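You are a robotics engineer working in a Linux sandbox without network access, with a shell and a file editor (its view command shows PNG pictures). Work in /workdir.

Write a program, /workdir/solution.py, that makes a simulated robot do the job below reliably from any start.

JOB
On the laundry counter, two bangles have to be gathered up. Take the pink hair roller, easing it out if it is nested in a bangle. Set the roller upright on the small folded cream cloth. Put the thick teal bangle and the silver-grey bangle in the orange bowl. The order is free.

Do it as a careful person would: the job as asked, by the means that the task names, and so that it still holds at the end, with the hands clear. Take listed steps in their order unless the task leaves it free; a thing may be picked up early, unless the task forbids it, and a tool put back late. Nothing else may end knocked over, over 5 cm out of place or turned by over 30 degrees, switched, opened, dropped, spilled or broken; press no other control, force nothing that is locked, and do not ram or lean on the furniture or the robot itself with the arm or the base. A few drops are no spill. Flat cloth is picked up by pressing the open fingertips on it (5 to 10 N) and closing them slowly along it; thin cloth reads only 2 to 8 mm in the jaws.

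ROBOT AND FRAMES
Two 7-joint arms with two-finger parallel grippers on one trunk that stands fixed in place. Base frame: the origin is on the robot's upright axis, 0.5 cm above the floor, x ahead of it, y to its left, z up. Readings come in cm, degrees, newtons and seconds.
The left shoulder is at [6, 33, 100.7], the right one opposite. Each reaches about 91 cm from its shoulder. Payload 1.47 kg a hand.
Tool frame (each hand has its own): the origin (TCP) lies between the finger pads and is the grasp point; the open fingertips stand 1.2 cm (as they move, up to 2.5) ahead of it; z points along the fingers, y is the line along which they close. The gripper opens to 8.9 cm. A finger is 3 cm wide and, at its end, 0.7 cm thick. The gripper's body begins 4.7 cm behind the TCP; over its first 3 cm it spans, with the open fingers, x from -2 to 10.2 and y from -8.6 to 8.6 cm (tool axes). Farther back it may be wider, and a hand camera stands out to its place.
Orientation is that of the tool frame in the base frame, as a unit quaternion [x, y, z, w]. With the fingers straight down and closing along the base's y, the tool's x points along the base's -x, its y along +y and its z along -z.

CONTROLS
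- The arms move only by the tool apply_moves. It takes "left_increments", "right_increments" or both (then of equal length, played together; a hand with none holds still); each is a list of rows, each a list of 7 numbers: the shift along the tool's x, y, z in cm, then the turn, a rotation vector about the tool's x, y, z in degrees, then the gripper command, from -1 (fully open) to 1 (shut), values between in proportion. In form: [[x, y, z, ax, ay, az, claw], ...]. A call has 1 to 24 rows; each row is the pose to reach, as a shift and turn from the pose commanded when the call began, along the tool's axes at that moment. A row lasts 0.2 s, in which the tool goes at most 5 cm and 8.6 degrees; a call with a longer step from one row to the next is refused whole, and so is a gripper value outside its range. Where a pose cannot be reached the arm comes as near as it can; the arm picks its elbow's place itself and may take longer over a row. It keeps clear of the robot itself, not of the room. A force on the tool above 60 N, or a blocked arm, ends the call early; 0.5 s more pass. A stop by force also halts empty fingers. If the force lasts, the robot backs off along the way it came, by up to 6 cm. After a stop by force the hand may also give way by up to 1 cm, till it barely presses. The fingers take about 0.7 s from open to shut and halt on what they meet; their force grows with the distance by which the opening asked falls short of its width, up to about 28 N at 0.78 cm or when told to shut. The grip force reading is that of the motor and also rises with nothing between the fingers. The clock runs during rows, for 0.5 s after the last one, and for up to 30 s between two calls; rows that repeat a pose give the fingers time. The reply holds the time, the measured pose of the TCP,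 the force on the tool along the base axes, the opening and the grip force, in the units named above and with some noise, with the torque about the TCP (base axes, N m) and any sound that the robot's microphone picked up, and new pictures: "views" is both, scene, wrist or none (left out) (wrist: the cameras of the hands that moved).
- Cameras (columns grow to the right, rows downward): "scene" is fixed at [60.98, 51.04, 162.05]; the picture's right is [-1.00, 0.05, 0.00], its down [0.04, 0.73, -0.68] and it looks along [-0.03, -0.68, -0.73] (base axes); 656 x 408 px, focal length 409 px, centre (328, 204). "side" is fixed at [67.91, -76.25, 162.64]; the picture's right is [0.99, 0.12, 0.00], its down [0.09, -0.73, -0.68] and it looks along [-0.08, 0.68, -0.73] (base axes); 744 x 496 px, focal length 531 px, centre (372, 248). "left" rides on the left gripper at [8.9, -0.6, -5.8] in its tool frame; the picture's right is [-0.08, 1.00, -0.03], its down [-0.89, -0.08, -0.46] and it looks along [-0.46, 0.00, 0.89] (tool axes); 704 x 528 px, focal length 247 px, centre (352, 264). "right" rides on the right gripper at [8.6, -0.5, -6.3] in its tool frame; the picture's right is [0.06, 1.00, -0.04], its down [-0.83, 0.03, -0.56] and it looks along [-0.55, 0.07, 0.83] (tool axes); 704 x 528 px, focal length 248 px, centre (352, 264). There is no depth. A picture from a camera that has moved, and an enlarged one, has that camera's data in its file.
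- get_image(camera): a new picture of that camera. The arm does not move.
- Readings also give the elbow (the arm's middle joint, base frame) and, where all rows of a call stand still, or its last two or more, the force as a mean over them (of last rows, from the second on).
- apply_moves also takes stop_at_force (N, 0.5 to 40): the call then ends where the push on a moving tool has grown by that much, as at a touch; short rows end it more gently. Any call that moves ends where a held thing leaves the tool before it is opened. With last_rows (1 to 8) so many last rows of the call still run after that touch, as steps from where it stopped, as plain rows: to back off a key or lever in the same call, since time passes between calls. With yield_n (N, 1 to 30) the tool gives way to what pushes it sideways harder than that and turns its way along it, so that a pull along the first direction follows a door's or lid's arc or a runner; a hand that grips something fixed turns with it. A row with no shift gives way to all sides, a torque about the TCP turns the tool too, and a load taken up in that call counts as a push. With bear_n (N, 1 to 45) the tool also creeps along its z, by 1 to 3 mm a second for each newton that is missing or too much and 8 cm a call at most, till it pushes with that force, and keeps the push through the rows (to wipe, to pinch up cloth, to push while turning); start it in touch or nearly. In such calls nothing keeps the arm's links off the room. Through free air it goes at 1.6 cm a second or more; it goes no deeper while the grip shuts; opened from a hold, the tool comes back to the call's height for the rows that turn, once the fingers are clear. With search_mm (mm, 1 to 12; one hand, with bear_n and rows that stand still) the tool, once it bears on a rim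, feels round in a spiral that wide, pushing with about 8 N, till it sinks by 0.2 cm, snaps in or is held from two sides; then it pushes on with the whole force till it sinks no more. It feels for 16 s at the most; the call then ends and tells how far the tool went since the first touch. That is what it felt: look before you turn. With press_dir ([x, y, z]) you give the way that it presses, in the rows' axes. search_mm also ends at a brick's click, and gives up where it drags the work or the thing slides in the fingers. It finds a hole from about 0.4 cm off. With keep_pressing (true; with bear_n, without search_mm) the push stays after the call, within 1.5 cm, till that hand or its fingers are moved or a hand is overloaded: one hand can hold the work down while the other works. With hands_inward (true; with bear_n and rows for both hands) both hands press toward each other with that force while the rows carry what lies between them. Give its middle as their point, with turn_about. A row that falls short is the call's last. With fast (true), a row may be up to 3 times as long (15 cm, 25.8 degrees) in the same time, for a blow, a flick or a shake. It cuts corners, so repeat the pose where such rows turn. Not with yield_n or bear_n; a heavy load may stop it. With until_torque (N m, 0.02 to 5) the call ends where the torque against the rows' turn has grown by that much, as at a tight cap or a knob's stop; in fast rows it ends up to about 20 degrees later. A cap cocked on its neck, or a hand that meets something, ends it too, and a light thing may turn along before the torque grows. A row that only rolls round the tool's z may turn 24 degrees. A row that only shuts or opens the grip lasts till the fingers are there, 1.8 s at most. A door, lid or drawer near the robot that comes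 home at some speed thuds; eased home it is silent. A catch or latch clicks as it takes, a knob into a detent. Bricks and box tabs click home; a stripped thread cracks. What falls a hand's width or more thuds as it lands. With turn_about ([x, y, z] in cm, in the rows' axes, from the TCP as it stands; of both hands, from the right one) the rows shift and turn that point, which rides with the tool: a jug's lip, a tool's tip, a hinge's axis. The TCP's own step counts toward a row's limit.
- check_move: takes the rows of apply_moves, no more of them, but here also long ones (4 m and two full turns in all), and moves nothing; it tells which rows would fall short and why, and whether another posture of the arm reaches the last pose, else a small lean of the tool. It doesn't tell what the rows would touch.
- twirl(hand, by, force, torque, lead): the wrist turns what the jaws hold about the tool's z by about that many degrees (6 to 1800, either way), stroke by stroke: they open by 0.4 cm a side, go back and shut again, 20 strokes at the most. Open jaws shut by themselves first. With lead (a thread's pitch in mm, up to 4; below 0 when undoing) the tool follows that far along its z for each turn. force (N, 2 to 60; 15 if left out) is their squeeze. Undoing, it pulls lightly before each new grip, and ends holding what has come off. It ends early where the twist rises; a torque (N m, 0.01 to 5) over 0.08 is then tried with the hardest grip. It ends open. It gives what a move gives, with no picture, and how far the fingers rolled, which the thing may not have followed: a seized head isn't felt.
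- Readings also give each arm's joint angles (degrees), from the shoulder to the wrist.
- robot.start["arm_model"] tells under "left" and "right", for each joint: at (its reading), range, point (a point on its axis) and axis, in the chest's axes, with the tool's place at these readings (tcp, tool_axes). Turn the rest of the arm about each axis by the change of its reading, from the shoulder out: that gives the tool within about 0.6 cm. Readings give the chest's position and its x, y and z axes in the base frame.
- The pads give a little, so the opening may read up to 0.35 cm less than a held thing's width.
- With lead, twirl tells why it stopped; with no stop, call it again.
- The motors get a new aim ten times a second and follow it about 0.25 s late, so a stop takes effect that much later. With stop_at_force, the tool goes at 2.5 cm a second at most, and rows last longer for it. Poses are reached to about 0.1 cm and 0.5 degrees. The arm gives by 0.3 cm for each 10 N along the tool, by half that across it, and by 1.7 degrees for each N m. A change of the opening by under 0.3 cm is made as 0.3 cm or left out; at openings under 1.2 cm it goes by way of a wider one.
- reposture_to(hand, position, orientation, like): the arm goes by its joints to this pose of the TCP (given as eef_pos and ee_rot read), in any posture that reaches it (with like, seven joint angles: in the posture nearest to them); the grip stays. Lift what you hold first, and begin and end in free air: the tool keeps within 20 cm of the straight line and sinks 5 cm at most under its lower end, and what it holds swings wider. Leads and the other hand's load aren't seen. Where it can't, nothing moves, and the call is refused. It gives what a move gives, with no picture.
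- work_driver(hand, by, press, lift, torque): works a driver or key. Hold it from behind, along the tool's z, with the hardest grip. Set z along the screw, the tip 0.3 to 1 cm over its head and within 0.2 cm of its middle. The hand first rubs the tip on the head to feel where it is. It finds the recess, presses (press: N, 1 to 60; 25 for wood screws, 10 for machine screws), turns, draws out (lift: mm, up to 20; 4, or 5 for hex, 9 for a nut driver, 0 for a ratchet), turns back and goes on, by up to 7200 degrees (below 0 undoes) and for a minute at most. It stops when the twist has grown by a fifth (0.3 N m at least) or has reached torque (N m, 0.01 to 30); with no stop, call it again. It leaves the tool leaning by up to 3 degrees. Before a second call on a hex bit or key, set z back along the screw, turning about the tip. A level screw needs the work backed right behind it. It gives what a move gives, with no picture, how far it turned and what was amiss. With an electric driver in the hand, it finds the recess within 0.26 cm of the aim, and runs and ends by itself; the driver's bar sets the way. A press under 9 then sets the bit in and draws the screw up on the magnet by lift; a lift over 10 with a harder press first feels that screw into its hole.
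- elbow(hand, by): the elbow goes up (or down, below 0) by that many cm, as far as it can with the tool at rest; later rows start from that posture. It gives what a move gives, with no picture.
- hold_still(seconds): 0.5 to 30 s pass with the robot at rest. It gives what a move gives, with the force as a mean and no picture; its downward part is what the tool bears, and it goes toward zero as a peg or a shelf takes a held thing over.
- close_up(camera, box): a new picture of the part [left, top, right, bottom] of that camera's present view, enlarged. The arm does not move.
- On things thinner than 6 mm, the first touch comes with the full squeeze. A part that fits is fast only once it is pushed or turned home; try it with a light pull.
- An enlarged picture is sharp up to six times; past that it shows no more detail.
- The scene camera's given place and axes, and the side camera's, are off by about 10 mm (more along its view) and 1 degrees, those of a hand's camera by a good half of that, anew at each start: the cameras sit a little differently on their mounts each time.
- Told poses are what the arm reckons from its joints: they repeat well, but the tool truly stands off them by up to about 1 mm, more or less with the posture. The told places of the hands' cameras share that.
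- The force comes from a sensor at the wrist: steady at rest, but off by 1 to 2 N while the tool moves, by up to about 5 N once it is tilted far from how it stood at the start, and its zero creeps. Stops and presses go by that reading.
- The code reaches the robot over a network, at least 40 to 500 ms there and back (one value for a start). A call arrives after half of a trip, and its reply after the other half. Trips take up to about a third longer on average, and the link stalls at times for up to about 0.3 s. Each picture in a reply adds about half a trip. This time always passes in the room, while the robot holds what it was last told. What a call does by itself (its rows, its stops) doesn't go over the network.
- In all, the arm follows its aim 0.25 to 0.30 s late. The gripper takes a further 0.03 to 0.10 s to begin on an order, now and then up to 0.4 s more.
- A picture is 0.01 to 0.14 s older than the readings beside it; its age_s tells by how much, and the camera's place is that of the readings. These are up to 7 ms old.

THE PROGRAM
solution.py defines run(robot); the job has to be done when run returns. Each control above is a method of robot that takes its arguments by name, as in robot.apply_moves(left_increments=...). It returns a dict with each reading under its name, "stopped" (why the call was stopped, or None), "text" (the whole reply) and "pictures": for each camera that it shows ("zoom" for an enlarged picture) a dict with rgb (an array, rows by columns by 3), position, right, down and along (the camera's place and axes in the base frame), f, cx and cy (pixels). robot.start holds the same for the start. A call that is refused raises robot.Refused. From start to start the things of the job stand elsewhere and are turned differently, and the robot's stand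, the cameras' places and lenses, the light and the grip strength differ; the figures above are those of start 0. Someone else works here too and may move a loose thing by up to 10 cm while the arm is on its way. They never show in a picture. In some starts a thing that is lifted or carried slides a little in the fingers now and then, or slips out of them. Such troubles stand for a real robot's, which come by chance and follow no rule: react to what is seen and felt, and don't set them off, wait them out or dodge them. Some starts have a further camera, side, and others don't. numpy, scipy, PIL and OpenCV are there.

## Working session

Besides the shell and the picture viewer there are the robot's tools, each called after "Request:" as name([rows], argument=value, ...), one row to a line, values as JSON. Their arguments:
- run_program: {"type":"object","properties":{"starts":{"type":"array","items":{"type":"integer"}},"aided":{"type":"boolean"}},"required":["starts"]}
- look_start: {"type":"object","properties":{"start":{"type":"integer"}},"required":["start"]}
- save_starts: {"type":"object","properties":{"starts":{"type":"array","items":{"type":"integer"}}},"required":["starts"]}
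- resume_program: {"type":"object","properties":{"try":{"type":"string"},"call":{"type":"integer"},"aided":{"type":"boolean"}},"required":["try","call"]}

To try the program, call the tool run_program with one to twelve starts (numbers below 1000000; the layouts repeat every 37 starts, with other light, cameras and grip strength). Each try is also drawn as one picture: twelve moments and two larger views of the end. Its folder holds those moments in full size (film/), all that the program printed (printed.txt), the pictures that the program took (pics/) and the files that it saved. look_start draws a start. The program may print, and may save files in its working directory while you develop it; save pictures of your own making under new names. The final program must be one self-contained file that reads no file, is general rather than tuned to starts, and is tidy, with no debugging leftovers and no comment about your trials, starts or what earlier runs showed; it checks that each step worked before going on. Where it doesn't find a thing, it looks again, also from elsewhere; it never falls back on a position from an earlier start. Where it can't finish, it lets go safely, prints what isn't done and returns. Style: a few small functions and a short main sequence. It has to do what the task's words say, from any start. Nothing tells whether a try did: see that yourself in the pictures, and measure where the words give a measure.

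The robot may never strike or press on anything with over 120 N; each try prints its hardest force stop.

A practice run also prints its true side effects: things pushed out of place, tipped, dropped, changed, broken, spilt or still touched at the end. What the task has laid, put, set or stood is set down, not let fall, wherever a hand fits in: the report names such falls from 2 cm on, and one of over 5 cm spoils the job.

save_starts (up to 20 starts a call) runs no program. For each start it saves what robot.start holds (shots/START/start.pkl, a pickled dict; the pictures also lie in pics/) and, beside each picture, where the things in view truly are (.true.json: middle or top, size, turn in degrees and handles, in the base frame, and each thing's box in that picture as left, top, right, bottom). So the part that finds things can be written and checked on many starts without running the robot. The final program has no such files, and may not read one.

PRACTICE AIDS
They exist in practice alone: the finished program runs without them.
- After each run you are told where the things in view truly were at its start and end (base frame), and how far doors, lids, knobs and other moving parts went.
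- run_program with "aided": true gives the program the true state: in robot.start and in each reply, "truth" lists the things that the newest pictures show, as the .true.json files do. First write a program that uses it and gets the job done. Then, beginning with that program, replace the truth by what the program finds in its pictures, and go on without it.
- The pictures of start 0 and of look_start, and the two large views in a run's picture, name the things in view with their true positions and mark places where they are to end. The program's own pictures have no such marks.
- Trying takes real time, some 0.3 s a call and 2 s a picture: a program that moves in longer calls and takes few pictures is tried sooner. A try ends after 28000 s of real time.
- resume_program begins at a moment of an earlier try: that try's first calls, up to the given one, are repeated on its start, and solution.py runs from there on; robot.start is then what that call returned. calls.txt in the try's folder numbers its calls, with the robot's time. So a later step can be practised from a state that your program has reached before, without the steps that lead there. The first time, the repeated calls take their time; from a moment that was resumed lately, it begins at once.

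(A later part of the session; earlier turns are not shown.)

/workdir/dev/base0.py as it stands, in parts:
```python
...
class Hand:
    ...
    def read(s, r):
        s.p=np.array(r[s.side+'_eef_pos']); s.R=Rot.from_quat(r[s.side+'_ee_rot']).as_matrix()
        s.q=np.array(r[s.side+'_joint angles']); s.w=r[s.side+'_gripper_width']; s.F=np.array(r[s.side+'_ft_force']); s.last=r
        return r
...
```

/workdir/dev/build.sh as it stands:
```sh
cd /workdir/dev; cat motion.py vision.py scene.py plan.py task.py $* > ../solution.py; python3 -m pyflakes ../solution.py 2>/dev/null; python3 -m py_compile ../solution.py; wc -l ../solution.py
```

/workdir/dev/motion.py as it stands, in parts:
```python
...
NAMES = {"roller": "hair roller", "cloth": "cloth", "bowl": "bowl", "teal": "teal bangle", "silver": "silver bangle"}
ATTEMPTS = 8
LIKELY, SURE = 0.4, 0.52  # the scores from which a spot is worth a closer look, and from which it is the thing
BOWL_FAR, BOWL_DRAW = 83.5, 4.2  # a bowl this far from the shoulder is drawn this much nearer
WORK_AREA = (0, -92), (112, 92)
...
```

```bash
cd /workdir/dev && cat vision.py scene.py
```

```text
# ---------------------------------------------------------------- the cameras

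class View:
    """A picture from a hand's camera, as brightness and as how much redder and bluer it is than the counter."""

    def __init__(self, hand, picture):
        self.hand, self.tool_at, self.tool_axes, self.opening = hand, hand.at, hand.axes, hand.opening
        self.own_parts = [box_edges((-2.7, 2.7), (-5.5, 5.5), (-7, -4.3)), *finger_parts(hand.opening), *hand.loads()]
        self.rgb, self.focal = np.ascontiguousarray(picture["rgb"], np.uint8), picture["f"]
        self.centre = np.array([picture["cx"], picture["cy"]]) - 0.5
        self.told = np.array(picture["position"]), np.c_[picture["right"], picture["down"], picture["along"]]
        red, green, blue = np.log(self.rgb.astype(np.float32) + 8).transpose(2, 0, 1)
        self.light = (red + green + blue) / 3
        self.red, self.blue = red - green - hand.tint[0], blue - green - hand.tint[1]

    def pose(self, mount=None):
        mount = self.hand.mount if mount is None else mount
        at, axes = self.told
        return at + axes @ mount[3:], axes @ Rotation.from_rotvec(mount[:3], degrees=True).as_matrix()

    def pixels(self, points, mount=None):
        at, axes = self.pose(mount)
        local = (points - at) @ axes
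        return local[..., :2] / np.maximum(local[..., 2:], 0.1) * self.focal + self.centre

    def rays(self, pixels):
        return np.c_[(pixels - self.centre) / self.focal, np.ones(len(pixels))]

    def sample(self, grid, *images):
        pixels = self.pixels(grid).astype(np.float32)
        return np.array([cv2.remap(image.astype(np.float32), pixels, None, cv2.INTER_LINEAR) for image in images])

    def clear(self):
        """Where the picture is not hidden by the gripper and its load."""
        mask = np.ones(self.light.shape, np.uint8)
        for part in self.own_parts:
            corners = self.pixels(self.tool_at + part @ self.tool_axes.T).astype(np.int32)
            cv2.fillConvexPoly(mask, cv2.convexHull(corners), 0)
        return cv2.erode(mask, np.ones((7, 7)), borderValue=0) > 0

    def orange(self):
        return ndimage.binary_opening((self.red > 0.2) & (self.red - self.blue > 0.4), iterations=2)


def balance_colours(views, grid):
    """Makes the usual colour on the grid the zero of one camera's colours."""
    red, blue, clear = np.hstack([view.sample(grid, view.red, view.blue, view.clear()) for view in views])
    if (clear > 0.99).sum() > 500:
        tint = np.median([red[clear > 0.99], blue[clear > 0.99]], axis=1)
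        views[0].hand.tint += tint
        for view in views:
            view.red, view.blue = view.red - tint[0], view.blue - tint[1]


def matched_rays(views):
    """For each two views, the rays of the spots that look alike in both."""
    sift = cv2.SIFT_create(contrastThreshold=0.008, enable_precise_upscale=True)
    spots, pairs = [], []
    for view in views:
        keys, looks = sift.detectAndCompute(cv2.cvtColor(view.rgb, cv2.COLOR_RGB2GRAY), view.clear().astype(np.uint8))
        if len(keys) > 2:
            spots.append((view, view.rays(cv2.KeyPoint_convert(keys)), np.sqrt(looks / looks.sum(1, keepdims=True))))
    for (one, rays_1, looks_1), (two, rays_2, looks_2) in itertools.combinations(spots, 2):
        same = [a for a, b in cv2.BFMatcher().knnMatch(looks_1, looks_2, k=2) if a.distance < 0.8 * b.distance]
        pairs.append((one, two, rays_1[[m.queryIdx for m in same]], rays_2[[m.trainIdx for m in same]]))
    return pairs


def ray_misses(mount, one, two, rays_1, rays_2):
    """By how many pixels matched rays of two views fail to meet."""
    (at_1, axes_1), (at_2, axes_2) = one.pose(mount), two.pose(mount)
    lines_1 = np.cross(at_2 - at_1, rays_2 @ axes_2.T) @ axes_1
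    lines_2 = np.cross(at_2 - at_1, rays_1 @ axes_1.T) @ axes_2
    return one.focal * (lines_1 * rays_1).sum(1) / np.linalg.norm(np.c_[lines_1[:, :2], lines_2[:, :2]], axis=1)


def finger_outline(opening):
    """Points in the tool frame on those fingertip edges that the hand's camera sees against the room."""
    lines = [((-1.5, 0.04, -2.2), (-1.5, 0.04, -0.6)), ((-1, 0.04, -0.1), (1, 0.04, -0.1)),
             ((1.5, 0.35, -0.13), (1.5, 0.55, -0.13)), ((1.5, 0.77, -0.9), (1.5, 0.77, -0.4))]
    side = np.vstack([np.linspace(*ends, 3) for ends in lines]) + [0, opening / 2, tip_ahead(opening)]
    return np.vstack([side, side * [1, -1, 1]])


def calibrate(views):
    """The turn and shift of a camera on its mount that make its views agree and put the fingers where they show."""
    pairs, first = matched_rays(views), views[0]
    brightest = np.max([view.rgb.mean(2) for view in views], axis=0)
    dark = brightest < 0.55 * np.median(brightest)
    to_outline = ndimage.distance_transform_edt(~dark) - ndimage.distance_transform_edt(dark) + dark - 0.5
    outline = first.tool_at + finger_outline(first.opening) @ first.tool_axes.T

    def finger_misses(mount):
        pixels = first.pixels(outline, mount).T[::-1]
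        return np.r_[ndimage.map_coordinates(to_outline, pixels, order=1, mode="nearest"), 0.3 * mount]

    def misses(mount):
        return np.concatenate([finger_misses(mount)] + [ray_misses(mount, *pair) for pair in pairs])

    best = least_squares(finger_misses, np.zeros(6), loss="soft_l1").x
    for gate in (10, 4, 2):
        near = np.abs(misses(best)) < gate
        best = least_squares(lambda mount: misses(mount)[near], best, loss="cauchy", f_scale=gate / 4).x
    return best


# ---------------------------------------------------------------- finding things

def level_grid(low, high, step, z):
    x, y = np.meshgrid(np.arange(low[0], high[0], step), np.arange(low[1], high[1], step), indexing="ij")
    return np.dstack([x, y, np.full(x.shape, float(z))])


def level_distance(points, place):
    return np.hypot(points[..., 0] - place[0], points[..., 1] - place[1])


def votes(views, masks, grid, heights):
    """For each height over the grid, the share of the views in which that point lies on their mask."""
    images = [(mask & view.clear(), view.clear()) for view, mask in zip(views, masks)]
    counts = np.array([sum(view.sample(grid + height * UP, *pair) for view, pair in zip(views, images))
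                       for height in heights])
    return counts[:, 0] / np.maximum(counts[:, 1], 2.5)


def bowl_outline(view, inside):
    """Rays (origin and direction) along the convex outline of the orange patch that covers most of a grid."""
    patches, _ = ndimage.label(view.orange())
    hits = ndimage.map_coordinates(patches, view.pixels(inside).T[::-1], order=0)
    if not hits.any():
        return np.empty((0, 6))
    patch = (patches == np.bincount(hits[hits > 0]).argmax()).astype(np.uint8)
    hull = cv2.polylines(np.zeros_like(patch), [cv2.convexHull(cv2.findNonZero(patch))], True, 1, 5)
    border = ndimage.binary_dilation(patch) & ~ndimage.binary_erosion(patch) & (hull > 0) & view.clear()
    at, axes = view.pose()
    return np.c_[np.tile(at, (border.sum(), 1)), view.rays(np.argwhere(border)[:, ::-1]) @ axes.T]


def fit_bowl(views, guess, free):
    """Fits the first few of the bowl's (x, y, foot height, scale) to its outlines; also gives the share that fits."""
    inside = level_grid(guess - 8, guess + 8, 1, guess[2] + 5)
    rays = np.vstack([bowl_outline(view, inside) for view in views])
    up = np.linspace(0, 1, 25)[:, None]

    def misses(values):
        x, y, z, scale = *values, *guess[free:]
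        along = (z + up * BOWL_HEIGHT * scale - rays[:, 2]) / rays[:, 5]
        aside = np.hypot(rays[:, 0] + along * rays[:, 3] - x, rays[:, 1] + along * rays[:, 4] - y)
        return (aside - scale * (BOWL_FOOT + up * (BOWL_RIM - BOWL_FOOT))).min(0)

    if len(rays) < 300:
        return guess, 0
    best = guess[:free]
    for slack in (5, 1, 0.15):
        best = least_squares(misses, best, loss="cauchy", f_scale=slack).x
    return np.r_[best, guess[free:]], np.mean(np.abs(misses(best)) < 0.4)


def find_bowl(views):
    """Fits the bowl, starting from the space that most views show as orange."""
    grid, heights = level_grid(*WORK_AREA, 2, 0), np.arange(72, 114, 2)
    share = votes(views, [view.orange() for view in views], grid, heights)
    share = ndimage.uniform_filter(share ** 2, 5, mode="constant")
    level, row, column = np.unravel_index(share.argmax(), share.shape)
    return fit_bowl(views, np.r_[grid[row, column, :2], heights[level] - 5, 1], 4)


def find_clutter(views, bowl):
    """Posts for the other things on the counter: the tall green and teal ones, and the low coloured ones."""
    grid, posts = level_grid(*WORK_AREA, 1, bowl[2]), []
    tall = votes(views, [(view.red < -0.2) & (view.blue < 0.35) for view in views], grid, [9])[0] > 0.7
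    low = votes(views, [np.hypot(view.red, view.blue) > 0.25 for view in views], grid, [2])[0] > 0.7
    low = ndimage.binary_opening(low & (level_distance(grid, bowl) > 10), np.ones((3, 3)))
    for mask, shape in ((tall, (30, 5, 10, 1)), (low, (4, 4.5, 4.5, 1))):
        patches, count = ndimage.label(mask)
        cells = [grid[patches == label] for label in range(1, count + 1)]
        posts += [(*patch.mean(0), *shape) for patch in cells if 5 <= len(patch) < 150]
    return posts


class TopView:
    """A level plane as the views show it, nearer views counting more: its colours and the direction of its edges."""

    def __init__(self, views, low, high, step, z, past_bowl=True):
        self.grid, self.step = level_grid(low, high, step, z), step
        total, weights = 0, 1e-9
        for view in views:
            usable = view.clear() & ~(past_bowl & ndimage.binary_opening(view.orange(), iterations=8))
            light, red, blue, usable = view.sample(self.grid, view.light, view.red, view.blue, usable)
            along, across = np.gradient(cv2.GaussianBlur(light, (0, 0), 0.8), step)
            slopes = (along + 1j * across) / np.sqrt(along ** 2 + across ** 2 + 0.12 ** 2)
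            nearness = 50 / np.linalg.norm(self.grid - view.pose()[0], axis=2)
            weight = (ndimage.minimum_filter(usable, 5) > 0.99) * nearness ** 4
            total, weights = total + weight * np.array([light, red, blue, slopes, slopes ** 2]), weights + weight
        self.light, self.red, self.blue = (total[:3] / weights).real
        (self.slopes, self.edges), self.seen = total[3:] / weights, 1.0 * (weights > 1e-6)
        self.needed = 0.75  # the share of a pattern that has to be in view for a full score
        span = np.arange(-46, 47) * step
        self.offsets = span[:, None] + 1j * span

    def blend(self, image, kernel, band):
        real, imaginary, seen = (cv2.filter2D(a, -1, b, borderType=cv2.BORDER_CONSTANT)
                                 for a, b in ((image.real, kernel.real), (image.imag, kernel.imag), (self.seen, band)))
        return (real + imaginary) / np.maximum(seen, self.needed * band.sum())

    def mean(self, image, inner, outer):
        """At every spot, the mean of the image over a ring around it."""
        band = (np.minimum(np.abs(self.offsets) - inner, outer - np.abs(self.offsets)) / self.step + 0.5).clip(0, 1)
        return self.blend(image * self.seen, band, band)

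    def stripe(self, image, inner, outer):
        """At every spot, by how much a ring around it stands out from both its sides."""
        sides = self.mean(image, inner - 0.6, inner) + self.mean(image, outer, outer + 0.6)
        return self.mean(image, inner, outer) - sides / 2

    def outline(self, distance, width, part=1):
        """At every spot, how well the edges run along a line, given by each offset's distance from that line."""
        along, across = np.gradient(distance, self.step)
        band = np.exp(-(distance / width) ** 2) * part
        return self.blend(self.edges, band * (along + 1j * across) ** 2, band)

    def circle(self, radius, width):
        return self.outline(np.abs(self.offsets) - radius, width)

    def peak(self, score):
        best = self.grid[np.unravel_index(score.argmax(), score.shape)]
        weight = (score - 0.93 * score.max()).clip(0) * (level_distance(self.grid, best) < 1) + 1e-15
        return np.average(self.grid.reshape(-1, 3), axis=0, weights=weight.ravel())


def teal_score(top, scale):
    """The teal bangle is a ring that is much less red than what is in and around it."""
    radius, tube = np.multiply(BANGLES["teal"], scale)
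    teal = (-top.red / 0.3).clip(0, 1) * (np.abs(top.blue - 0.1) < 0.25)
    return top.stripe(teal, radius - tube, radius + tube) + 0.3 * top.circle(radius, 0.9)


def silver_score(top, scale):
    """The silver bangle has two round edges, is a little bluer than the counter and has no strong colour."""
    radius, tube = np.multiply(BANGLES["silver"], scale)
    edges = (top.circle(radius - 0.55, 0.5) + top.circle(radius + 0.55, 0.5)) / 2
    grey = top.stripe((top.blue - top.red).clip(-0.15, 0.2), radius - tube, radius + tube)
    plain = top.mean((2 - np.hypot(top.red, top.blue) / 0.15).clip(0, 1), -1, radius + tube)
    return (edges + 4 * grey.clip(-0.1, 0.06)) * plain


def roller_score(top, scale):
    """The top of the upright roller is a pink disc with a dark hole and a red dot."""
    radius = np.abs(top.offsets) / scale + 1e-9
    band = np.exp(-((radius - ROLLER_HOLE) / 0.15) ** 2)
    hole = top.blend(top.slopes, band * top.offsets / scale / radius, band)
    pink = top.mean(((top.red + top.blue) / 0.1).clip(0, 1), 0.7 * scale, 1.5 * scale)
    dot = cv2.dilate(top.mean(top.red, -1, 0.35) - top.mean(top.red, 0.6, 1), np.uint8(np.abs(radius - 1.18) < 0.2))
    shape = 0.4 * top.circle(ROLLER_RADIUS * scale, 0.2) + 0.5 * hole
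    return shape * (0.4 + 0.6 * pink) * (0.9 + (1.5 * dot).clip(0, 0.45))


def cloth_score(top, scale):
    """The cloth is a rounded rectangle of about the counter's colour that darkens towards its outline."""
    best = 0
    for turn in np.exp(1j * np.radians(np.arange(0, 180, 5))):
        local = top.offsets / turn / scale
        beyond = np.abs([local.real, local.imag]).T - CLOTH_HALF + CLOTH_CORNER
        distance = scale * (np.linalg.norm(beyond.clip(0), axis=2).T - CLOTH_CORNER)
        (along, across), band = np.gradient(distance, top.step), np.exp(-(distance / 0.2) ** 2)
        best = np.maximum(best, top.blend(top.slopes, -band * (along + 1j * across), band))
    cream = top.mean(np.hypot(top.red, top.blue + 0.05) < 0.11, 2.5, 6 * scale)
    return 0.87 * best * (cream / 0.4 - 0.7).clip(0, 1)


# For each thing, the height at which it shows best and how well a spot matches it.
LOOKS = {"cloth": (0.9, cloth_score), "roller": (ROLLER_HEIGHT, roller_score),
         "teal": (BANGLES["teal"][1], teal_score), "silver": (BANGLES["silver"][1], silver_score)}


def likeliest(candidates):
    return max(candidates, key=lambda candidate: candidate[1])


class Scene:
    """What the cameras have shown. A thing's place is the middle of its foot, and z is the counter's height."""

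    def __init__(self, hands):
        self.hands, self.places, self.clutter = hands, {}, []
        self.z = self.scale = None
        self.mistaken = []  # names and places where a closer look did not show the thing
        self.stale, self.surveys, self.bowl_drawn = True, 0, False

    def learn(self, views):
        """Finds everything anew in both hands' views of the whole counter."""
        cameras = [[view for view in views if view.hand is hand] for hand in self.hands]
        for own in cameras:
            own[0].hand.mount = calibrate(own)
            balance_colours(own, level_grid((50, -60), (95, 60), 1, own[0].hand.shoulder[2] - 12))
        bowl, fit = find_bowl(views)
        if fit < 0.7 or not 0.8 < bowl[3] < 1.2:
            raise Trouble("the bowl has not been found")
        self.places, self.z, self.scale = {"bowl": bowl[:3]}, bowl[2], bowl[3]
        for own in cameras:
            balance_colours(own, level_grid(bowl - 26, bowl + [12, 26, 0, 0], 1, self.z))
        self.clutter = find_clutter(views, bowl)
        for name in LOOKS:
            place, score = self.search(name, views, WORK_AREA, 0.25, self.mistaken)
            if score > LIKELY:
                self.places[name] = place
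        self.stale = False

    def search(self, name, views, area, step, mistaken=()):
        """The likeliest place of a thing, in an area of the counter or on the cloth, and its score."""
        (height, rate), planes, found = LOOKS[name], [(area, self.z)], []
        if name != "cloth" and "cloth" in self.places:
            planes.append(((self.cloth_top() - 14, self.cloth_top() + 14), self.cloth_top()[2]))
        doubts = [((0, 0), 40, 0.3), (self.place("bowl"), 7, 0.3)]
        doubts += [(place, 3, 0.7) for other, place in mistaken if other == name]
        for corners, z in planes:
            top = TopView(views, *corners, step, z + height * self.scale)
            if name in self.places:
                top.needed = np.where(level_distance(top.grid, self.places[name]) < 1.6, 0.4, top.needed)
            score = rate(top, self.scale) * (name == "cloth" or self.on_cloth(top.grid, 8) == (z > self.z))
            for place, radius, factor in doubts:
                score[level_distance(top.grid, place) < radius] *= factor
            found.append((np.r_[top.peak(score)[:2], z], score.max()))
        return likeliest(found)

    def spot(self, name, view):
        """Looks for a thing around its known place; if it shows, updates that place and returns True."""
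        old = self.place(name)
        if name == "bowl":
            guesses = [old] + [old + 7 * heading(yaw) for yaw in range(0, 360, 90)]
            place, fit = likeliest(fit_bowl([view], np.r_[guess, self.scale], 2) for guess in guesses)
            found = fit > 0.75
        else:
            reach, step = (24, 0.25) if name == "cloth" else (17, 0.125)
            place, score = self.search(name, [view], (old - reach, old + reach), step)
            found = score > SURE
        if found:
            self.places[name] = place[:3]
        return found

    def in_bowl(self, name, view):
        """Whether a view into the bowl shows a bangle: teal as a ring that is not red, silver as a thin bright one."""
        bowl, (radius, tube) = self.place("bowl"), np.multiply(BANGLES[name], self.scale)
        for height in (0.7, 2, 3.3):
            top = TopView([view], bowl - 10, bowl + 10, 0.2, self.z + height, past_bowl=False)
            shine = (ndimage.white_tophat(top.light, 8) / 0.25 - 0.3).clip(0, 1) * (top.red > 0)
            sign = shine if name == "silver" else 2.0 * (top.red < 0.1)
            share = top.mean(sign, radius - 0.8 * tube, radius + 0.6 * tube)
            if share[level_distance(top.grid, bowl) < 5].max() > 0.66:
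                return True
        return False

    def place(self, name):
        if name not in self.places:
            self.stale = True
            raise Trouble(f"the {NAMES[name]} has not been found")
        return self.places[name]

    def holder(self):
        return next((hand for hand in self.hands if hand.taken), None)

    def on_cloth(self, points, within=4.0):
        return level_distance(points, self.places.get("cloth", (0, 0))) < within * self.scale

    def cloth_top(self):
        return self.place("cloth") + CLOTH_HEIGHT * self.scale * UP

    @property
    def rim(self):
        return self.z + BOWL_HEIGHT * self.scale

    def bowl_surface(self, points, margin):
        """The height that points must keep to stay over the bowl's floor and a margin off its wall."""
        foot, rim = np.multiply([BOWL_FOOT, BOWL_RIM], self.scale) - BOWL_WALL - margin
        return np.interp(level_distance(points, self.place("bowl")), [foot, rim, rim + 2, rim + 2.2],
                         [self.z + BOWL_WALL, self.rim + margin, self.rim + margin, self.z])

    def posts(self, without=None):
        """The counter and what stands on it, as posts to keep clear of."""
        if self.z is None:
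            return []
        shapes = {"bowl": np.multiply([BOWL_HEIGHT, BOWL_FOOT, BOWL_RIM], self.scale) + 0.8,
                  "roller": (ROLLER_HEIGHT * self.scale + 2, 2.8, 2.8)}
        own = [(*self.places[name], *shapes[name], 3) for name in shapes if name in self.places and name != without]
        return [(60, 0, self.z - 10.2, 10, 200, 200, 3), *own, *self.clutter]
```

```bash
cd /workdir/dev && cat plan.py task.py
```

```text
# ---------------------------------------------------------------- planning

def intrusion(posts, points):
    """How deep the points reach into the posts: upright cones (x, y, z, height, foot radius, top radius, weight)."""
    x, y, z, height, foot, top, weight = np.reshape(posts, (-1, 7)).T[..., None]
    up = (points[:, 2] - z) / height
    aside = foot + (top - foot) * up - np.hypot(points[:, 0] - x, points[:, 1] - y)
    return (weight * np.minimum(aside, height * (1 - up))).max(1).clip(0).sum()


def way_out(at, axes, z):
    """The point at height z on the way up and back out of a pose."""
    way = UP - axes[:, 2]
    return at + np.multiply.outer(z - at[..., 2], way / way[2])


def cheapest(plans):
    return min(plans, key=lambda plan: plan.cost, default=Plan(cost=np.inf))


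def plan_visit(hand, posts, at, axes, opening, lift, z):
    """The way from top, at height z, by near, a lift over the pose, down to it; with a cost for what is in the way."""
    near = at + lift * UP
    stretch = hand.stretch(np.array([at, near]), axes)
    if stretch.max() > ARM_LENGTH or not hand.serves(at):
        return Plan(cost=np.inf)
    top = hand.within_reach(way_out(near, axes, z), axes)
    cost = max(intrusion(posts, hand.body(point, axes, opening)) for point in (at, *np.linspace(near, top, 4)))
    sideways = 1 - heading(hand.bearing(at) - 90) @ axes[:, 1]
    repeats = sum(level_distance(old.at, at) < 2 and np.abs(old.axes - axes).max() < 0.25 for old in hand.tried)
    cost += 0.6 * sideways + 2 * repeats + max(0, 22 - stretch.min()) / 3 + max(0, stretch.max() - 60) / 15
    return Plan(cost=cost, hand=hand, at=at, axes=axes, near=near, top=top, hover=top, opening=opening)


def plan_roller(scene, hand, foot, tilt):
    """How to hold the roller by its upper end as it stands at foot."""
    posts, plans = scene.posts(without="roller"), []
    for yaw in hand.bearing(foot) + np.arange(-90, 91, 5):
        at = foot + (ROLLER_HEIGHT * scene.scale - 0.5) * UP - 0.6 * np.sin(np.radians(tilt)) * heading(yaw)
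        plans.append(plan_visit(hand, posts, at, orient(yaw, tilt), 4.8, 2.8, scene.rim + 9))
    plan = cheapest(plans)
    if plan.cost < np.inf:
        ends = [foot + scene.scale * (circle(ROLLER_RADIUS) + height * UP) for height in (0, ROLLER_HEIGHT)]
        plan.load, plan.width = (np.vstack(ends) - plan.at) @ plan.axes, 2 * ROLLER_RADIUS * scene.scale
        plan.tilt, plan.hover = tilt, plan.near if hand.taken else plan.top
    return plan


def plan_roller_move(scene):
    """How to take the roller so that the same hand, tilted the same, can stand it on the cloth."""
    plans = []
    for hand, tilt in itertools.product(scene.hands, range(20, 66, 5)):
        plans.append(plan_roller(scene, hand, scene.place("roller"), tilt))
        plans[-1].cost += plan_roller(scene, hand, scene.cloth_top(), tilt).cost + abs(tilt - 28) / 25
    return cheapest(plans)


def plan_pinch(scene, hand, name):
    """How to pinch a bangle's wall with the fingertips' lower corners, which cannot wedge in its hole."""
    radius, tube = np.multiply(BANGLES[name], scene.scale)
    centre, opening, posts, plans = scene.place(name), 2 * tube + 2.0, scene.posts(), []
    for tilt, turn, side in itertools.product(range(30, 61, 5), range(-90, 91, 6), (1, -1)):
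        yaw, slope = hand.bearing(centre) + turn, np.tan(np.radians(tilt))
        axes = orient(yaw, tilt)
        corner = centre + side * (radius - 0.1) * axes[:, 1] - heading(yaw) * tube * (1 / slope - slope) / 2
        at = corner - axes @ [-PAD_HALF, 0, tip_ahead(opening)]
        plans.append(plan_visit(hand, posts, at, axes, opening, 2.5, scene.rim + 6))
        plans[-1].cost += abs(tilt - 40) / 15
    plan = cheapest(plans)
    if plan.cost < np.inf:
        plan.load, plan.width = (centre + tube * UP + circle(radius) - plan.at) @ plan.axes, 2 * tube
    return plan


def plan_lay(scene, hand, name, load):
    """The pose that brings a held bangle (load: its points in the tool frame) lowest in the bowl."""
    tube, bowl, posts = BANGLES[name][1] * scene.scale, scene.place("bowl"), scene.posts(without="bowl")
    opening, yaw, best = 2 * tube + 1.2, hand.bearing(bowl), Plan(cost=np.inf)
    spots = bowl + level_grid((-7, -3), (4.1, 3.1), 0.5, 0).reshape(-1, 3) @ orient(yaw, 0).T
    for tilt, turn, roll in itertools.product(range(20, 60, 3), (0, -20, 20), range(-60, 61, 12)):
        axes = orient(yaw + turn, tilt, roll)
        at = spots[hand.stretch(spots + 7 * UP, axes) < ARM_LENGTH + 1]
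        if not len(at) or not hand.serves(bowl):
            continue
        parts, ring = hand_points(opening) @ axes.T, load @ axes.T - tube * UP
        hand_z = (scene.bowl_surface(at[:, None] + parts, 0.45) - parts[:, 2]).max(1)
        at[:, 2] = np.maximum(hand_z, (scene.bowl_surface(at[:, None] + ring, tube + 0.2) - ring[:, 2]).max(1))
        top = way_out(at, axes, scene.rim + 2.5 - ring[:, 2].min())
        gaps = at[:, 2:] + ring[:, 2] - bowl[2] - BOWL_WALL
        usable = (np.maximum(hand.stretch(at, axes), hand.stretch(top, axes)) < ARM_LENGTH) & (gaps.mean(1) < 4.6)
        costs = np.where(usable, gaps.mean(1) + gaps.min(1) / 2 + (abs(roll) + abs(turn)) / 200, np.inf)
        cost, at, top, hand_z = (values[costs.argmin()] for values in (costs, at, top, hand_z))
        if cost < best.cost:
            cost += max(intrusion(posts, hand.body(point, axes, opening)) for point in np.linspace(at, top, 3))
            deepest, near = way_out(at, axes, np.array([max(hand_z, at[2] - 0.5), at[2] + 3]))
            plan = Plan(cost=cost, hand=hand, at=deepest, axes=axes, near=near, top=top, hover=top, opening=opening)
            best = cheapest([best, plan])
    return best


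def plan_bangle_move(scene, name):
    """How to take a bangle so that the same hand can lay it in the bowl."""
    plans = [plan_pinch(scene, hand, name) for hand in scene.hands]
    for plan in plans:
        if plan.cost < np.inf:
            plan.cost += plan_lay(scene, plan.hand, name, plan.load).cost
    return cheapest(plans)


def plan_rim(scene, hand):
    """How to hold the bowl by a side of its rim, with the pads along its wall."""
    bowl, posts, plans = scene.place("bowl"), scene.posts(without="bowl"), []
    flare = np.arctan2(BOWL_RIM - BOWL_FOOT, BOWL_HEIGHT)
    for tilt, turn, side in itertools.product(range(35, 66, 5), range(-40, 41, 10), (1, -1)):
        yaw = hand.bearing(bowl) + turn
        axes = Rotation.from_rotvec(-side * flare * heading(yaw)).as_matrix() @ orient(yaw, tilt)
        at = np.r_[bowl[:2], scene.rim + 0.5] + (BOWL_RIM * scene.scale - 0.1) * heading(yaw + side * 93)
        plans.append(plan_visit(hand, posts, at, axes, 3.4, 3.5, scene.rim + 9))
        plans[-1].cost += abs(tilt - 45) / 40
    return Plan(**vars(cheapest(plans)), width=2 * BOWL_WALL)


# ---------------------------------------------------------------- getting about

def route(scene, hand, at, axes, limit, z):
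    """The way to a pose with the hand drawn in to a distance from its shoulder and raised to z, and its cost."""
    def via(point, turned):
        moved = point - heading(hand.bearing(point)) * max(0, level_distance(point, hand.shoulder) - limit)
        return hand.within_reach(moved + max(0, z - point[2]) * UP, turned, ARM_LENGTH + 0.3), turned

    poses = [(hand.at, hand.axes), via(hand.at, hand.axes), via(at, axes), (at, axes)]
    posts, worst = np.reshape(scene.posts(), (-1, 7)) + [0, 0, 0, 0, 1.5, 1.5, 0], 0
    for (start, start_axes), (end, end_axes) in zip(poses, poses[1:]):
        turn = Rotation.from_matrix(start_axes.T @ end_axes).as_rotvec()
        for part in np.linspace(0, 1, 20):
            pose = start + part * (end - start), start_axes @ Rotation.from_rotvec(part * turn).as_matrix()
            worst = max(worst, intrusion(posts, hand.body(*pose, hand.opening)))
    return Plan(cost=worst - limit / 200 + z / 2000, poses=poses[1:])


def travel(scene, hand, at, axes):
    """Goes to a pose by the best way past the things. A load stays low where it can, so that a slip does least harm."""
    heights = (0, scene.rim + 6, scene.rim + 9) if scene.z else (0,)
    way = cheapest(route(scene, hand, at, axes, limit, z) for limit in (99, 76, 70, 64, 58, 52) for z in heights
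                   if z == 0 or z > min(at[2], hand.at[2]))
    for point, turned in way.poses:
        if np.linalg.norm(point - hand.at) > 0.4 or np.abs(turned - hand.axes).max() > 0.02:
            hand.move(point, turned, 2 if hand.taken else 4.5)


def park(scene, hand):
    try:
        travel(scene, hand, *hand.station(*PARKED))
    except OutOfReach:
        hand.unfold()


def park_hands(scene, but=None):
    for hand in scene.hands:
        if hand is not but:
            park(scene, hand)


def bring(scene, hand, at, axes):
    """Takes a hand to a pose over the counter, with the other one parked."""
    park_hands(scene, but=hand)
    try:
        travel(scene, hand, at, axes)
    except OutOfReach:
        park(scene, hand)
        hand.unfold()
        travel(scene, hand, at, axes)


def survey(scene):
    """Looks over the counter with both hands, each time from somewhat other places."""
    views, turn = [], (0, 8, -8)[scene.surveys % 3]
    scene.surveys += 1
    if scene.surveys == 1:
        for hand in sorted(scene.hands, key=lambda hand: -hand.outward * hand.at[1]):
            hand.unfold()
    for hand in scene.hands:
        hand.asked = FULL_OPEN
        for bearing, *rest in LOOKOUTS:
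            bring(scene, hand, *hand.station(bearing + turn, *rest))
            views.append(hand.look())
    scene.learn(views)


def overlook(scene, name, back=10):
    """A view of a thing from above and before it, by the hand that holds something or else by the nearer one."""
    place = scene.place(name)
    hand = min(scene.hands, key=lambda hand: (not hand.serves(place), not hand.taken, level_distance(place, hand.at)))
    distance, yaw = level_distance(place, hand.shoulder), hand.bearing(place)
    back = min(back, distance - 34)
    axes = orient(yaw, np.clip(25 + 2 * back, 15, 55))
    bring(scene, hand, hand.within_reach(np.r_[place[:2], scene.rim + 11] - back * heading(yaw), axes), axes)
    return hand.look()


def relocate(scene, name, view):
    """Finds a thing near its known place, in this view or in one from further back."""
    if not scene.spot(name, view) and not scene.spot(name, overlook(scene, name, 17)):
        scene.mistaken.append((name, scene.places.pop(name)))
        scene.stale = True
        raise Trouble(f"the {NAMES[name]} is not where it was seen")


def approach(scene, name, planner):
    """Brings a hand over a thing, planning anew until the thing and the bowl show where the plan has them."""
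    for _ in range(5):
        plan, planned, bowl = planner(), scene.place(name), scene.place("bowl")
        if plan.cost > WORST_COST:
            relocate(scene, name, overlook(scene, name))
            if level_distance(scene.places[name], planned) < 1:
                break
            continue
        bring(scene, plan.hand, plan.hover, plan.axes)
        view = plan.hand.look()
        if name != "bowl":
            scene.spot("bowl", view)
        relocate(scene, name, view)
        shift = scene.places[name] - planned
        if np.linalg.norm(shift) < (2 if name == "cloth" else 0.4) and level_distance(scene.places["bowl"], bowl) < 1:
            if name != "cloth":
                plan.at, plan.near = plan.at + shift, plan.near + shift
            bring(scene, plan.hand, plan.hover, plan.axes)
            return plan
    scene.stale = True
    raise Trouble(f"there is no clear way to the {NAMES[name]}")


# ---------------------------------------------------------------- handling things

def grasp(scene, name, planner):
    """Shuts a hand on a thing and returns the plan that it went by."""
    plan = approach(scene, name, planner)
    hand, known = plan.hand, dict(scene.places)
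    hand.tried.append(plan)
    hand.grip(plan.opening, 2)
    hand.move(plan.near, stop_at_force=5)
    view = hand.look()
    scene.spot("bowl", view)
    if not scene.spot(name, view) or any(level_distance(scene.places[key], known[key]) > 0.9 for key in known):
        raise Trouble(f"the {NAMES[name]} or the bowl does not show where it was")
    if name not in BANGLES:
        hand.move(plan.at, step=0.5, stop_at_force=4)
    elif not hand.touch(plan.at - 1.2 * UP) or hand.at[2] > plan.at[2] + 0.65:
        raise Trouble(f"the fingers did not meet the counter at the {NAMES[name]}")
    plan.at = hand.at
    hand.grip(0)
    if not max(plan.width - 0.6, 0.1) < hand.opening < plan.width + 0.9:
        raise Trouble(f"the grip missed the {NAMES[name]}")
    return plan


def take(scene, name, planner):
    """Eases a thing straight up and returns the hand that holds it."""
    plan = grasp(scene, name, planner)
    plan.hand.taken = plan
    del scene.places[name]
    plan.hand.move(plan.near, step=0.5)
    return plan.hand


def let_go(hand, plan, shift=0):
    hand.taken = None
    hand.grip(plan.opening)
    hand.move(plan.near + shift, step=0.6)
    hand.move(plan.top + shift, step=2)


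def set_down(hand, plan, slack):
    """Lowers what a hand holds till it touches or is slack under the plan's pose, lets go of it and leaves."""
    hand.move(plan.near, stop_at_force=4)
    if hand.opening < EMPTY:
        raise Trouble(f"the {hand.side} hand has lost its load")
    hand.touch(plan.at - slack * UP)
    let_go(hand, plan)


def put_back(scene):
    hand = scene.holder()
    if hand:
        bring(scene, hand, hand.taken.top, hand.taken.axes)
        set_down(hand, hand.taken, 0.3)


def back_off(scene):
    """After trouble: finds out whether a hand still holds its load, and raises it clear of the things."""
    for hand in scene.hands:
        if hand.taken:
            hand.grip(0)
            if hand.opening < EMPTY:
                hand.taken = None
        if not hand.taken and hand.asked == 0:
            hand.grip(hand.opening + 1.5)
        if scene.z is not None and hand.at[2] < scene.rim + 2:
            hand.move(hand.within_reach(hand.at + 2.5 * UP, hand.axes), step=0.6)
            hand.move(hand.within_reach(way_out(hand.at, hand.axes, scene.rim + 9), hand.axes), step=2)


# ---------------------------------------------------------------- the job

def stand_roller(scene, name):
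    if scene.holder() or not scene.on_cloth(scene.place(name)):
        hand = scene.holder() or take(scene, name, lambda: plan_roller_move(scene))
        plan = approach(scene, "cloth", lambda: plan_roller(scene, hand, scene.cloth_top(), hand.taken.tilt))
        set_down(hand, plan, 1.5)
        scene.places[name] = scene.cloth_top()
    view = overlook(scene, "cloth")
    relocate(scene, "cloth", view)
    relocate(scene, name, view)
    if not scene.on_cloth(scene.place(name)):
        raise Trouble("the roller does not stand on the cloth")


def draw_bowl(scene):
    """Slides a far bowl a little nearer, where there is room, so that a hand can reach down into it."""
    bowl = scene.place("bowl")
    hand = min(scene.hands, key=lambda hand: level_distance(bowl, hand.shoulder))
    shift = -BOWL_DRAW * heading(hand.bearing(bowl))
    room = all(level_distance(place, bowl + shift) > (16 if name == "cloth" else 12) * scene.scale
               for name, place in scene.places.items() if name != "bowl")
    if room and level_distance(bowl, hand.shoulder) > BOWL_FAR:
        scene.bowl_drawn = True
        plan = grasp(scene, "bowl", lambda: plan_rim(scene, hand))
        hand.move(plan.at + shift, step=0.4, stop_at_force=10)
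        scene.places["bowl"] = scene.places["bowl"] + shift
        let_go(hand, plan, shift)


def stow_bangle(scene, name):
    if name in scene.places and not scene.bowl_drawn:
        draw_bowl(scene)
    if scene.holder() or name in scene.places:
        hand = scene.holder() or take(scene, name, lambda: plan_bangle_move(scene, name))
        set_down(hand, approach(scene, "bowl", lambda: plan_lay(scene, hand, name, hand.taken.load)), 0)
        if scene.in_bowl(name, hand.look()):
            return
    view = overlook(scene, "bowl", 7)
    if not scene.spot("bowl", view) or not scene.in_bowl(name, view):
        scene.stale = True
        raise Trouble(f"the {NAMES[name]} does not show in the bowl")


def persist(robot, scene, step, name):
    """Tries a step until it has worked, a few times at most, and tells whether it has."""
    for attempt in range(ATTEMPTS):
        try:
            back_off(scene)
            if scene.stale or attempt % 4 == 3 or (attempt == 0 and scene.holder()):
                put_back(scene)
                survey(scene)
            step(scene, name)
            return True
        except (Trouble, robot.Refused) as trouble:
            print("Trouble:", trouble)
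    return False


def clear_hands(robot, scene):
    for action in (back_off, put_back, park_hands):
        try:
            action(scene)
        except (Trouble, robot.Refused) as trouble:
            print("Trouble in clearing the hands:", trouble)


def run(robot):
    scene, done = Scene([Hand(robot, "left"), Hand(robot, "right")]), {}
    for name in ("roller", "teal", "silver", "roller"):  # the roller again, to see that it still stands
        done[name] = persist(robot, scene, stow_bangle if name in BANGLES else stand_roller, name)
    clear_hands(robot, scene)
    for name, worked in done.items():
        goal = "in the bowl" if name in BANGLES else "upright on the cloth"
        print(f"The {NAMES[name]} is {goal}." if worked else f"NOT DONE: the {NAMES[name]} has not been seen {goal}.")
```

```bash
cd /workdir/dev && python3 - <<'E'
s=open('motion.py').read()
s=s.replace('ATTEMPTS = 8\n','ATTEMPTS = 8\nWORST_COST = 14  # a plan that costs more leads too deep into other things\n')
open('motion.py','w').write(s)
E
cat dbg.py drop.py cfg.py; sh build.sh; python3 -m pyflakes --version
cat > undefined.py <<'E'
import symtable, builtins, sys
src=open('/workdir/solution.py').read()
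top=symtable.symtable(src,'s','exec')
defined={s.get_name() for s in top.get_symbols() if s.is_assigned() or s.is_imported() or s.is_namespace()}
used=set()
def walk(t):
    for s in t.get_symbols():
        if s.is_referenced() and (s.is_global() or t is top):
            used.add(s.get_name())
            if s.get_name() not in defined and not hasattr(builtins,s.get_name()): print('undefined',t.get_name(),s.get_name())
        if t.get_type()=='function' and s.is_local() and not s.is_referenced() and s.get_name()!='_' and not s.get_name().startswith('.'):
            if not any(s.get_name() in [x.get_name() for x in c.get_symbols()] for c in t.get_children()): print('unused local',t.get_name(),s.get_name())
    for c in t.get_children(): walk(c)
walk(top)
print('unused globals',defined-used)
E
python3 undefined.py; sh build.sh dbg.py
```

```text
# ---- dev-only tracing
import json, sys, time, traceback
LOG, TRUE, LAST, TR = [], {}, {}, open('trace.txt', 'w', buffering=1)
np.set_printoptions(suppress=True, precision=2, linewidth=200, legacy='1.25')
def tr(*a): print(*a, file=TR)
def named(things):
    out = {}
    for t in things:
        n = t['name']
        if n == 'bangle': n = 'teal' if t['size'][2] / t['size'][0] > 0.2 else 'silver'
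        out[{'hair roller': 'roller', 'polishing cloth': 'cloth', 'drip bowl': 'bowl'}.get(n, n)] = t
    return out
def where(): return '/'.join(f.name for f in traceback.extract_stack() if f.name in ('survey', 'draw_bowl', 'take', 'approach', 'set_down', 'overlook', 'back_off', 'put_back', 'touch', 'grip', 'travel', 'clear_hands'))
def wrap(owner, name):
    def deco(f):
        if owner is None: old = globals()[name]; globals()[name] = lambda *a, **k: f(old, *a, **k)
        else: old = getattr(owner, name); setattr(owner, name, lambda *a, **k: f(old, *a, **k))
    return deco
@wrap(Hand, 'note')
def _(old, self, reply):
    r = old(self, reply); s = self.side
    tr("   ", s[0], "t", reply["time"], where(), self.at, "w", self.opening, "F", reply[s + "_ft_force"], "q", np.round(reply[s + "_joint angles"]).astype(int), (r or "")[:130], {k: v for k, v in reply.items() if not k.startswith(("left", "right", "chest", "t", "pictures", "stopped", "arm_model"))} or "")
    T = named(reply.get('truth', [])); TRUE.update(T)
    for k, t in T.items():
        if 'tilt' not in t or 'socks' in k or 'caps' in k or 'pod' in k or k in ('flannel', 'lid'): continue
        c = np.array(t['centre']); rel = (c - self.at) @ self.axes
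        if k in LAST and np.linalg.norm(c - LAST[k][0]) > .25 and np.linalg.norm(rel - LAST[k][1]) > .25:
            tr('      moved', k, LAST[k][0], '->', c, 'tilt', t['tilt'], 'in tool', LAST[k][1].round(1), '->', rel.round(1))
        LAST[k] = c, rel
    return r
@wrap(Hand, 'look')
def _(old, hand):
    r = hand.robot.get_image(camera=hand.side); TRUE.update(named(r.get('truth', [])))
    p = dict(r['pictures'][hand.side]); p.pop('rgb')
    LOG.append(dict(tag=where(), side=hand.side, at=hand.at.tolist(), axes=hand.axes.tolist(), opening=hand.opening, truth=dict(TRUE), loads=[x.tolist() for x in hand.loads()], mount=hand.mount.tolist(), tint=hand.tint.tolist(), uses=[], cam={k: np.asarray(v).tolist() for k, v in p.items()}))
    return View(hand, r['pictures'][hand.side])
def err(name, p): return (np.array(p[:2]) - TRUE[name]['centre'][:2]) if name in TRUE else ''
@wrap(Scene, 'search')
def _(old, self, name, views, *a):
    p, q = old(self, name, views, *a); tr('  search', name, len(views), where(), p, 'score %.2f' % q, 'err', err(name, p)); LOG[-1]['uses'].append(name); return p, q
@wrap(None, 'fit_bowl')
def _(old, views, *a):
    p, q = old(views, *a)
    if len(views) > 1: tr('  search bowl', len(views), where(), p, 'score %.2f' % q, 'err', err('bowl', p), TRUE.get('bowl', {}).get('foot_top_z'))
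    return p, q
@wrap(Scene, 'spot')
def _(old, self, name, view):
    r = old(self, name, view)
    if name == 'bowl' and r: tr('  search bowl 1', where(), self.places[name], 'score 1', 'err', err('bowl', self.places[name])); LOG[-1]['uses'].append('bowl')
    return r
@wrap(Scene, 'in_bowl')
def _(old, self, name, view):
    r = old(self, name, view); tr('  in_bowl', name, r); LOG[-1]['uses'].append('in_' + name); return r
@wrap(Scene, 'learn')
def _(old, self, views):
    t = time.process_time(); old(self, views); tr('  learn %.1fs' % (time.process_time() - t), [(round(c[0]), round(c[1]), c[3]) for c in self.clutter], [h.mount for h in self.hands])
    for e in LOG[-len(views):]:
        h = self.hands[e['side'] == 'right']; e['mount'], e['tint'], e['z'], e['scale'], e['clutter'] = h.mount.tolist(), h.tint.tolist(), self.z, self.scale, self.clutter
@wrap(None, 'approach')
def _(old, scene, name, planner):
    p = old(scene, name, planner); a = p.axes; tilt = np.degrees(np.arccos(-a[2, 2])); yaw = np.degrees(np.arctan2(a[1, 2], a[0, 2]))
    tr('  plan', name, p.hand.side, 'cost %.1f tilt %.0f turn %.0f roll %.0f' % (p.cost, tilt, yaw - p.hand.bearing(p.at), Rotation.from_matrix(orient(yaw, tilt).T @ a).as_rotvec(degrees=True)[2]), p.at); return p
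@wrap(Trouble, '__init__')
def _(old, self, text): old(self, text); tr('  TROUBLE', text)
@wrap(None, 'run')
def _(old, robot):
    try: old(robot)
    finally: json.dump(LOG, open('log.json', 'w'))


# ---- dev-only: lets things fall on purpose, to exercise the recovery
DROPPED = set()
@wrap(None, 'travel')
def _(old, scene, hand, at, axes):
    if hand.taken:
        n = 'roller' if len(hand.taken.load) > 20 else 'teal' if hand.taken.opening > 2 + 1.2 * scene.scale else 'silver'
        if n not in DROPPED and n in DROP:
            DROPPED.add(n); rng = np.random.default_rng(int(abs(scene.z) * 1e4) + len(DROPPED)); f = rng.uniform(.3, .7)
            if n == 'roller':
                old(scene, hand, hand.at + f * (at - hand.at), hand.axes)
                R = Rotation.from_rotvec(heading(hand.bearing(hand.at) + rng.uniform(-60, 240)) * TIP, degrees=True).as_matrix()
                hand.glide(hand.within_reach(hand.at - 2.5 * UP * (TIP > 0), R @ hand.axes), R @ hand.axes, 2)
            else:
                p = hand.at + f * (at - hand.at); old(scene, hand, hand.within_reach(np.r_[p[:2], at[2]], axes), axes)
            tr('  TROUBLE dropping', n)
            hand.play([[0, 0, 0, 0, 0, 0, -.4]] * 5); hand.play([[0, 0, -4, 0, 0, 0, -.4]]); hand.grip(0)
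            raise Trouble('test drop')
    old(scene, hand, at, axes)
DROP, TIP, ATTEMPTS = ('roller',), 42, 4
945 ../solution.py
unused local finger_parts knuckle
unused local body line
unused local sample pixels
unused local balance_colours grid
unused local votes images
unused local fit_bowl inside
unused local find_clutter shape
unused local find_clutter patches
unused local learn hand
unused local posts without
unused globals {'run'}
1015 ../solution.py
python3.13: No module named pyflakes
```

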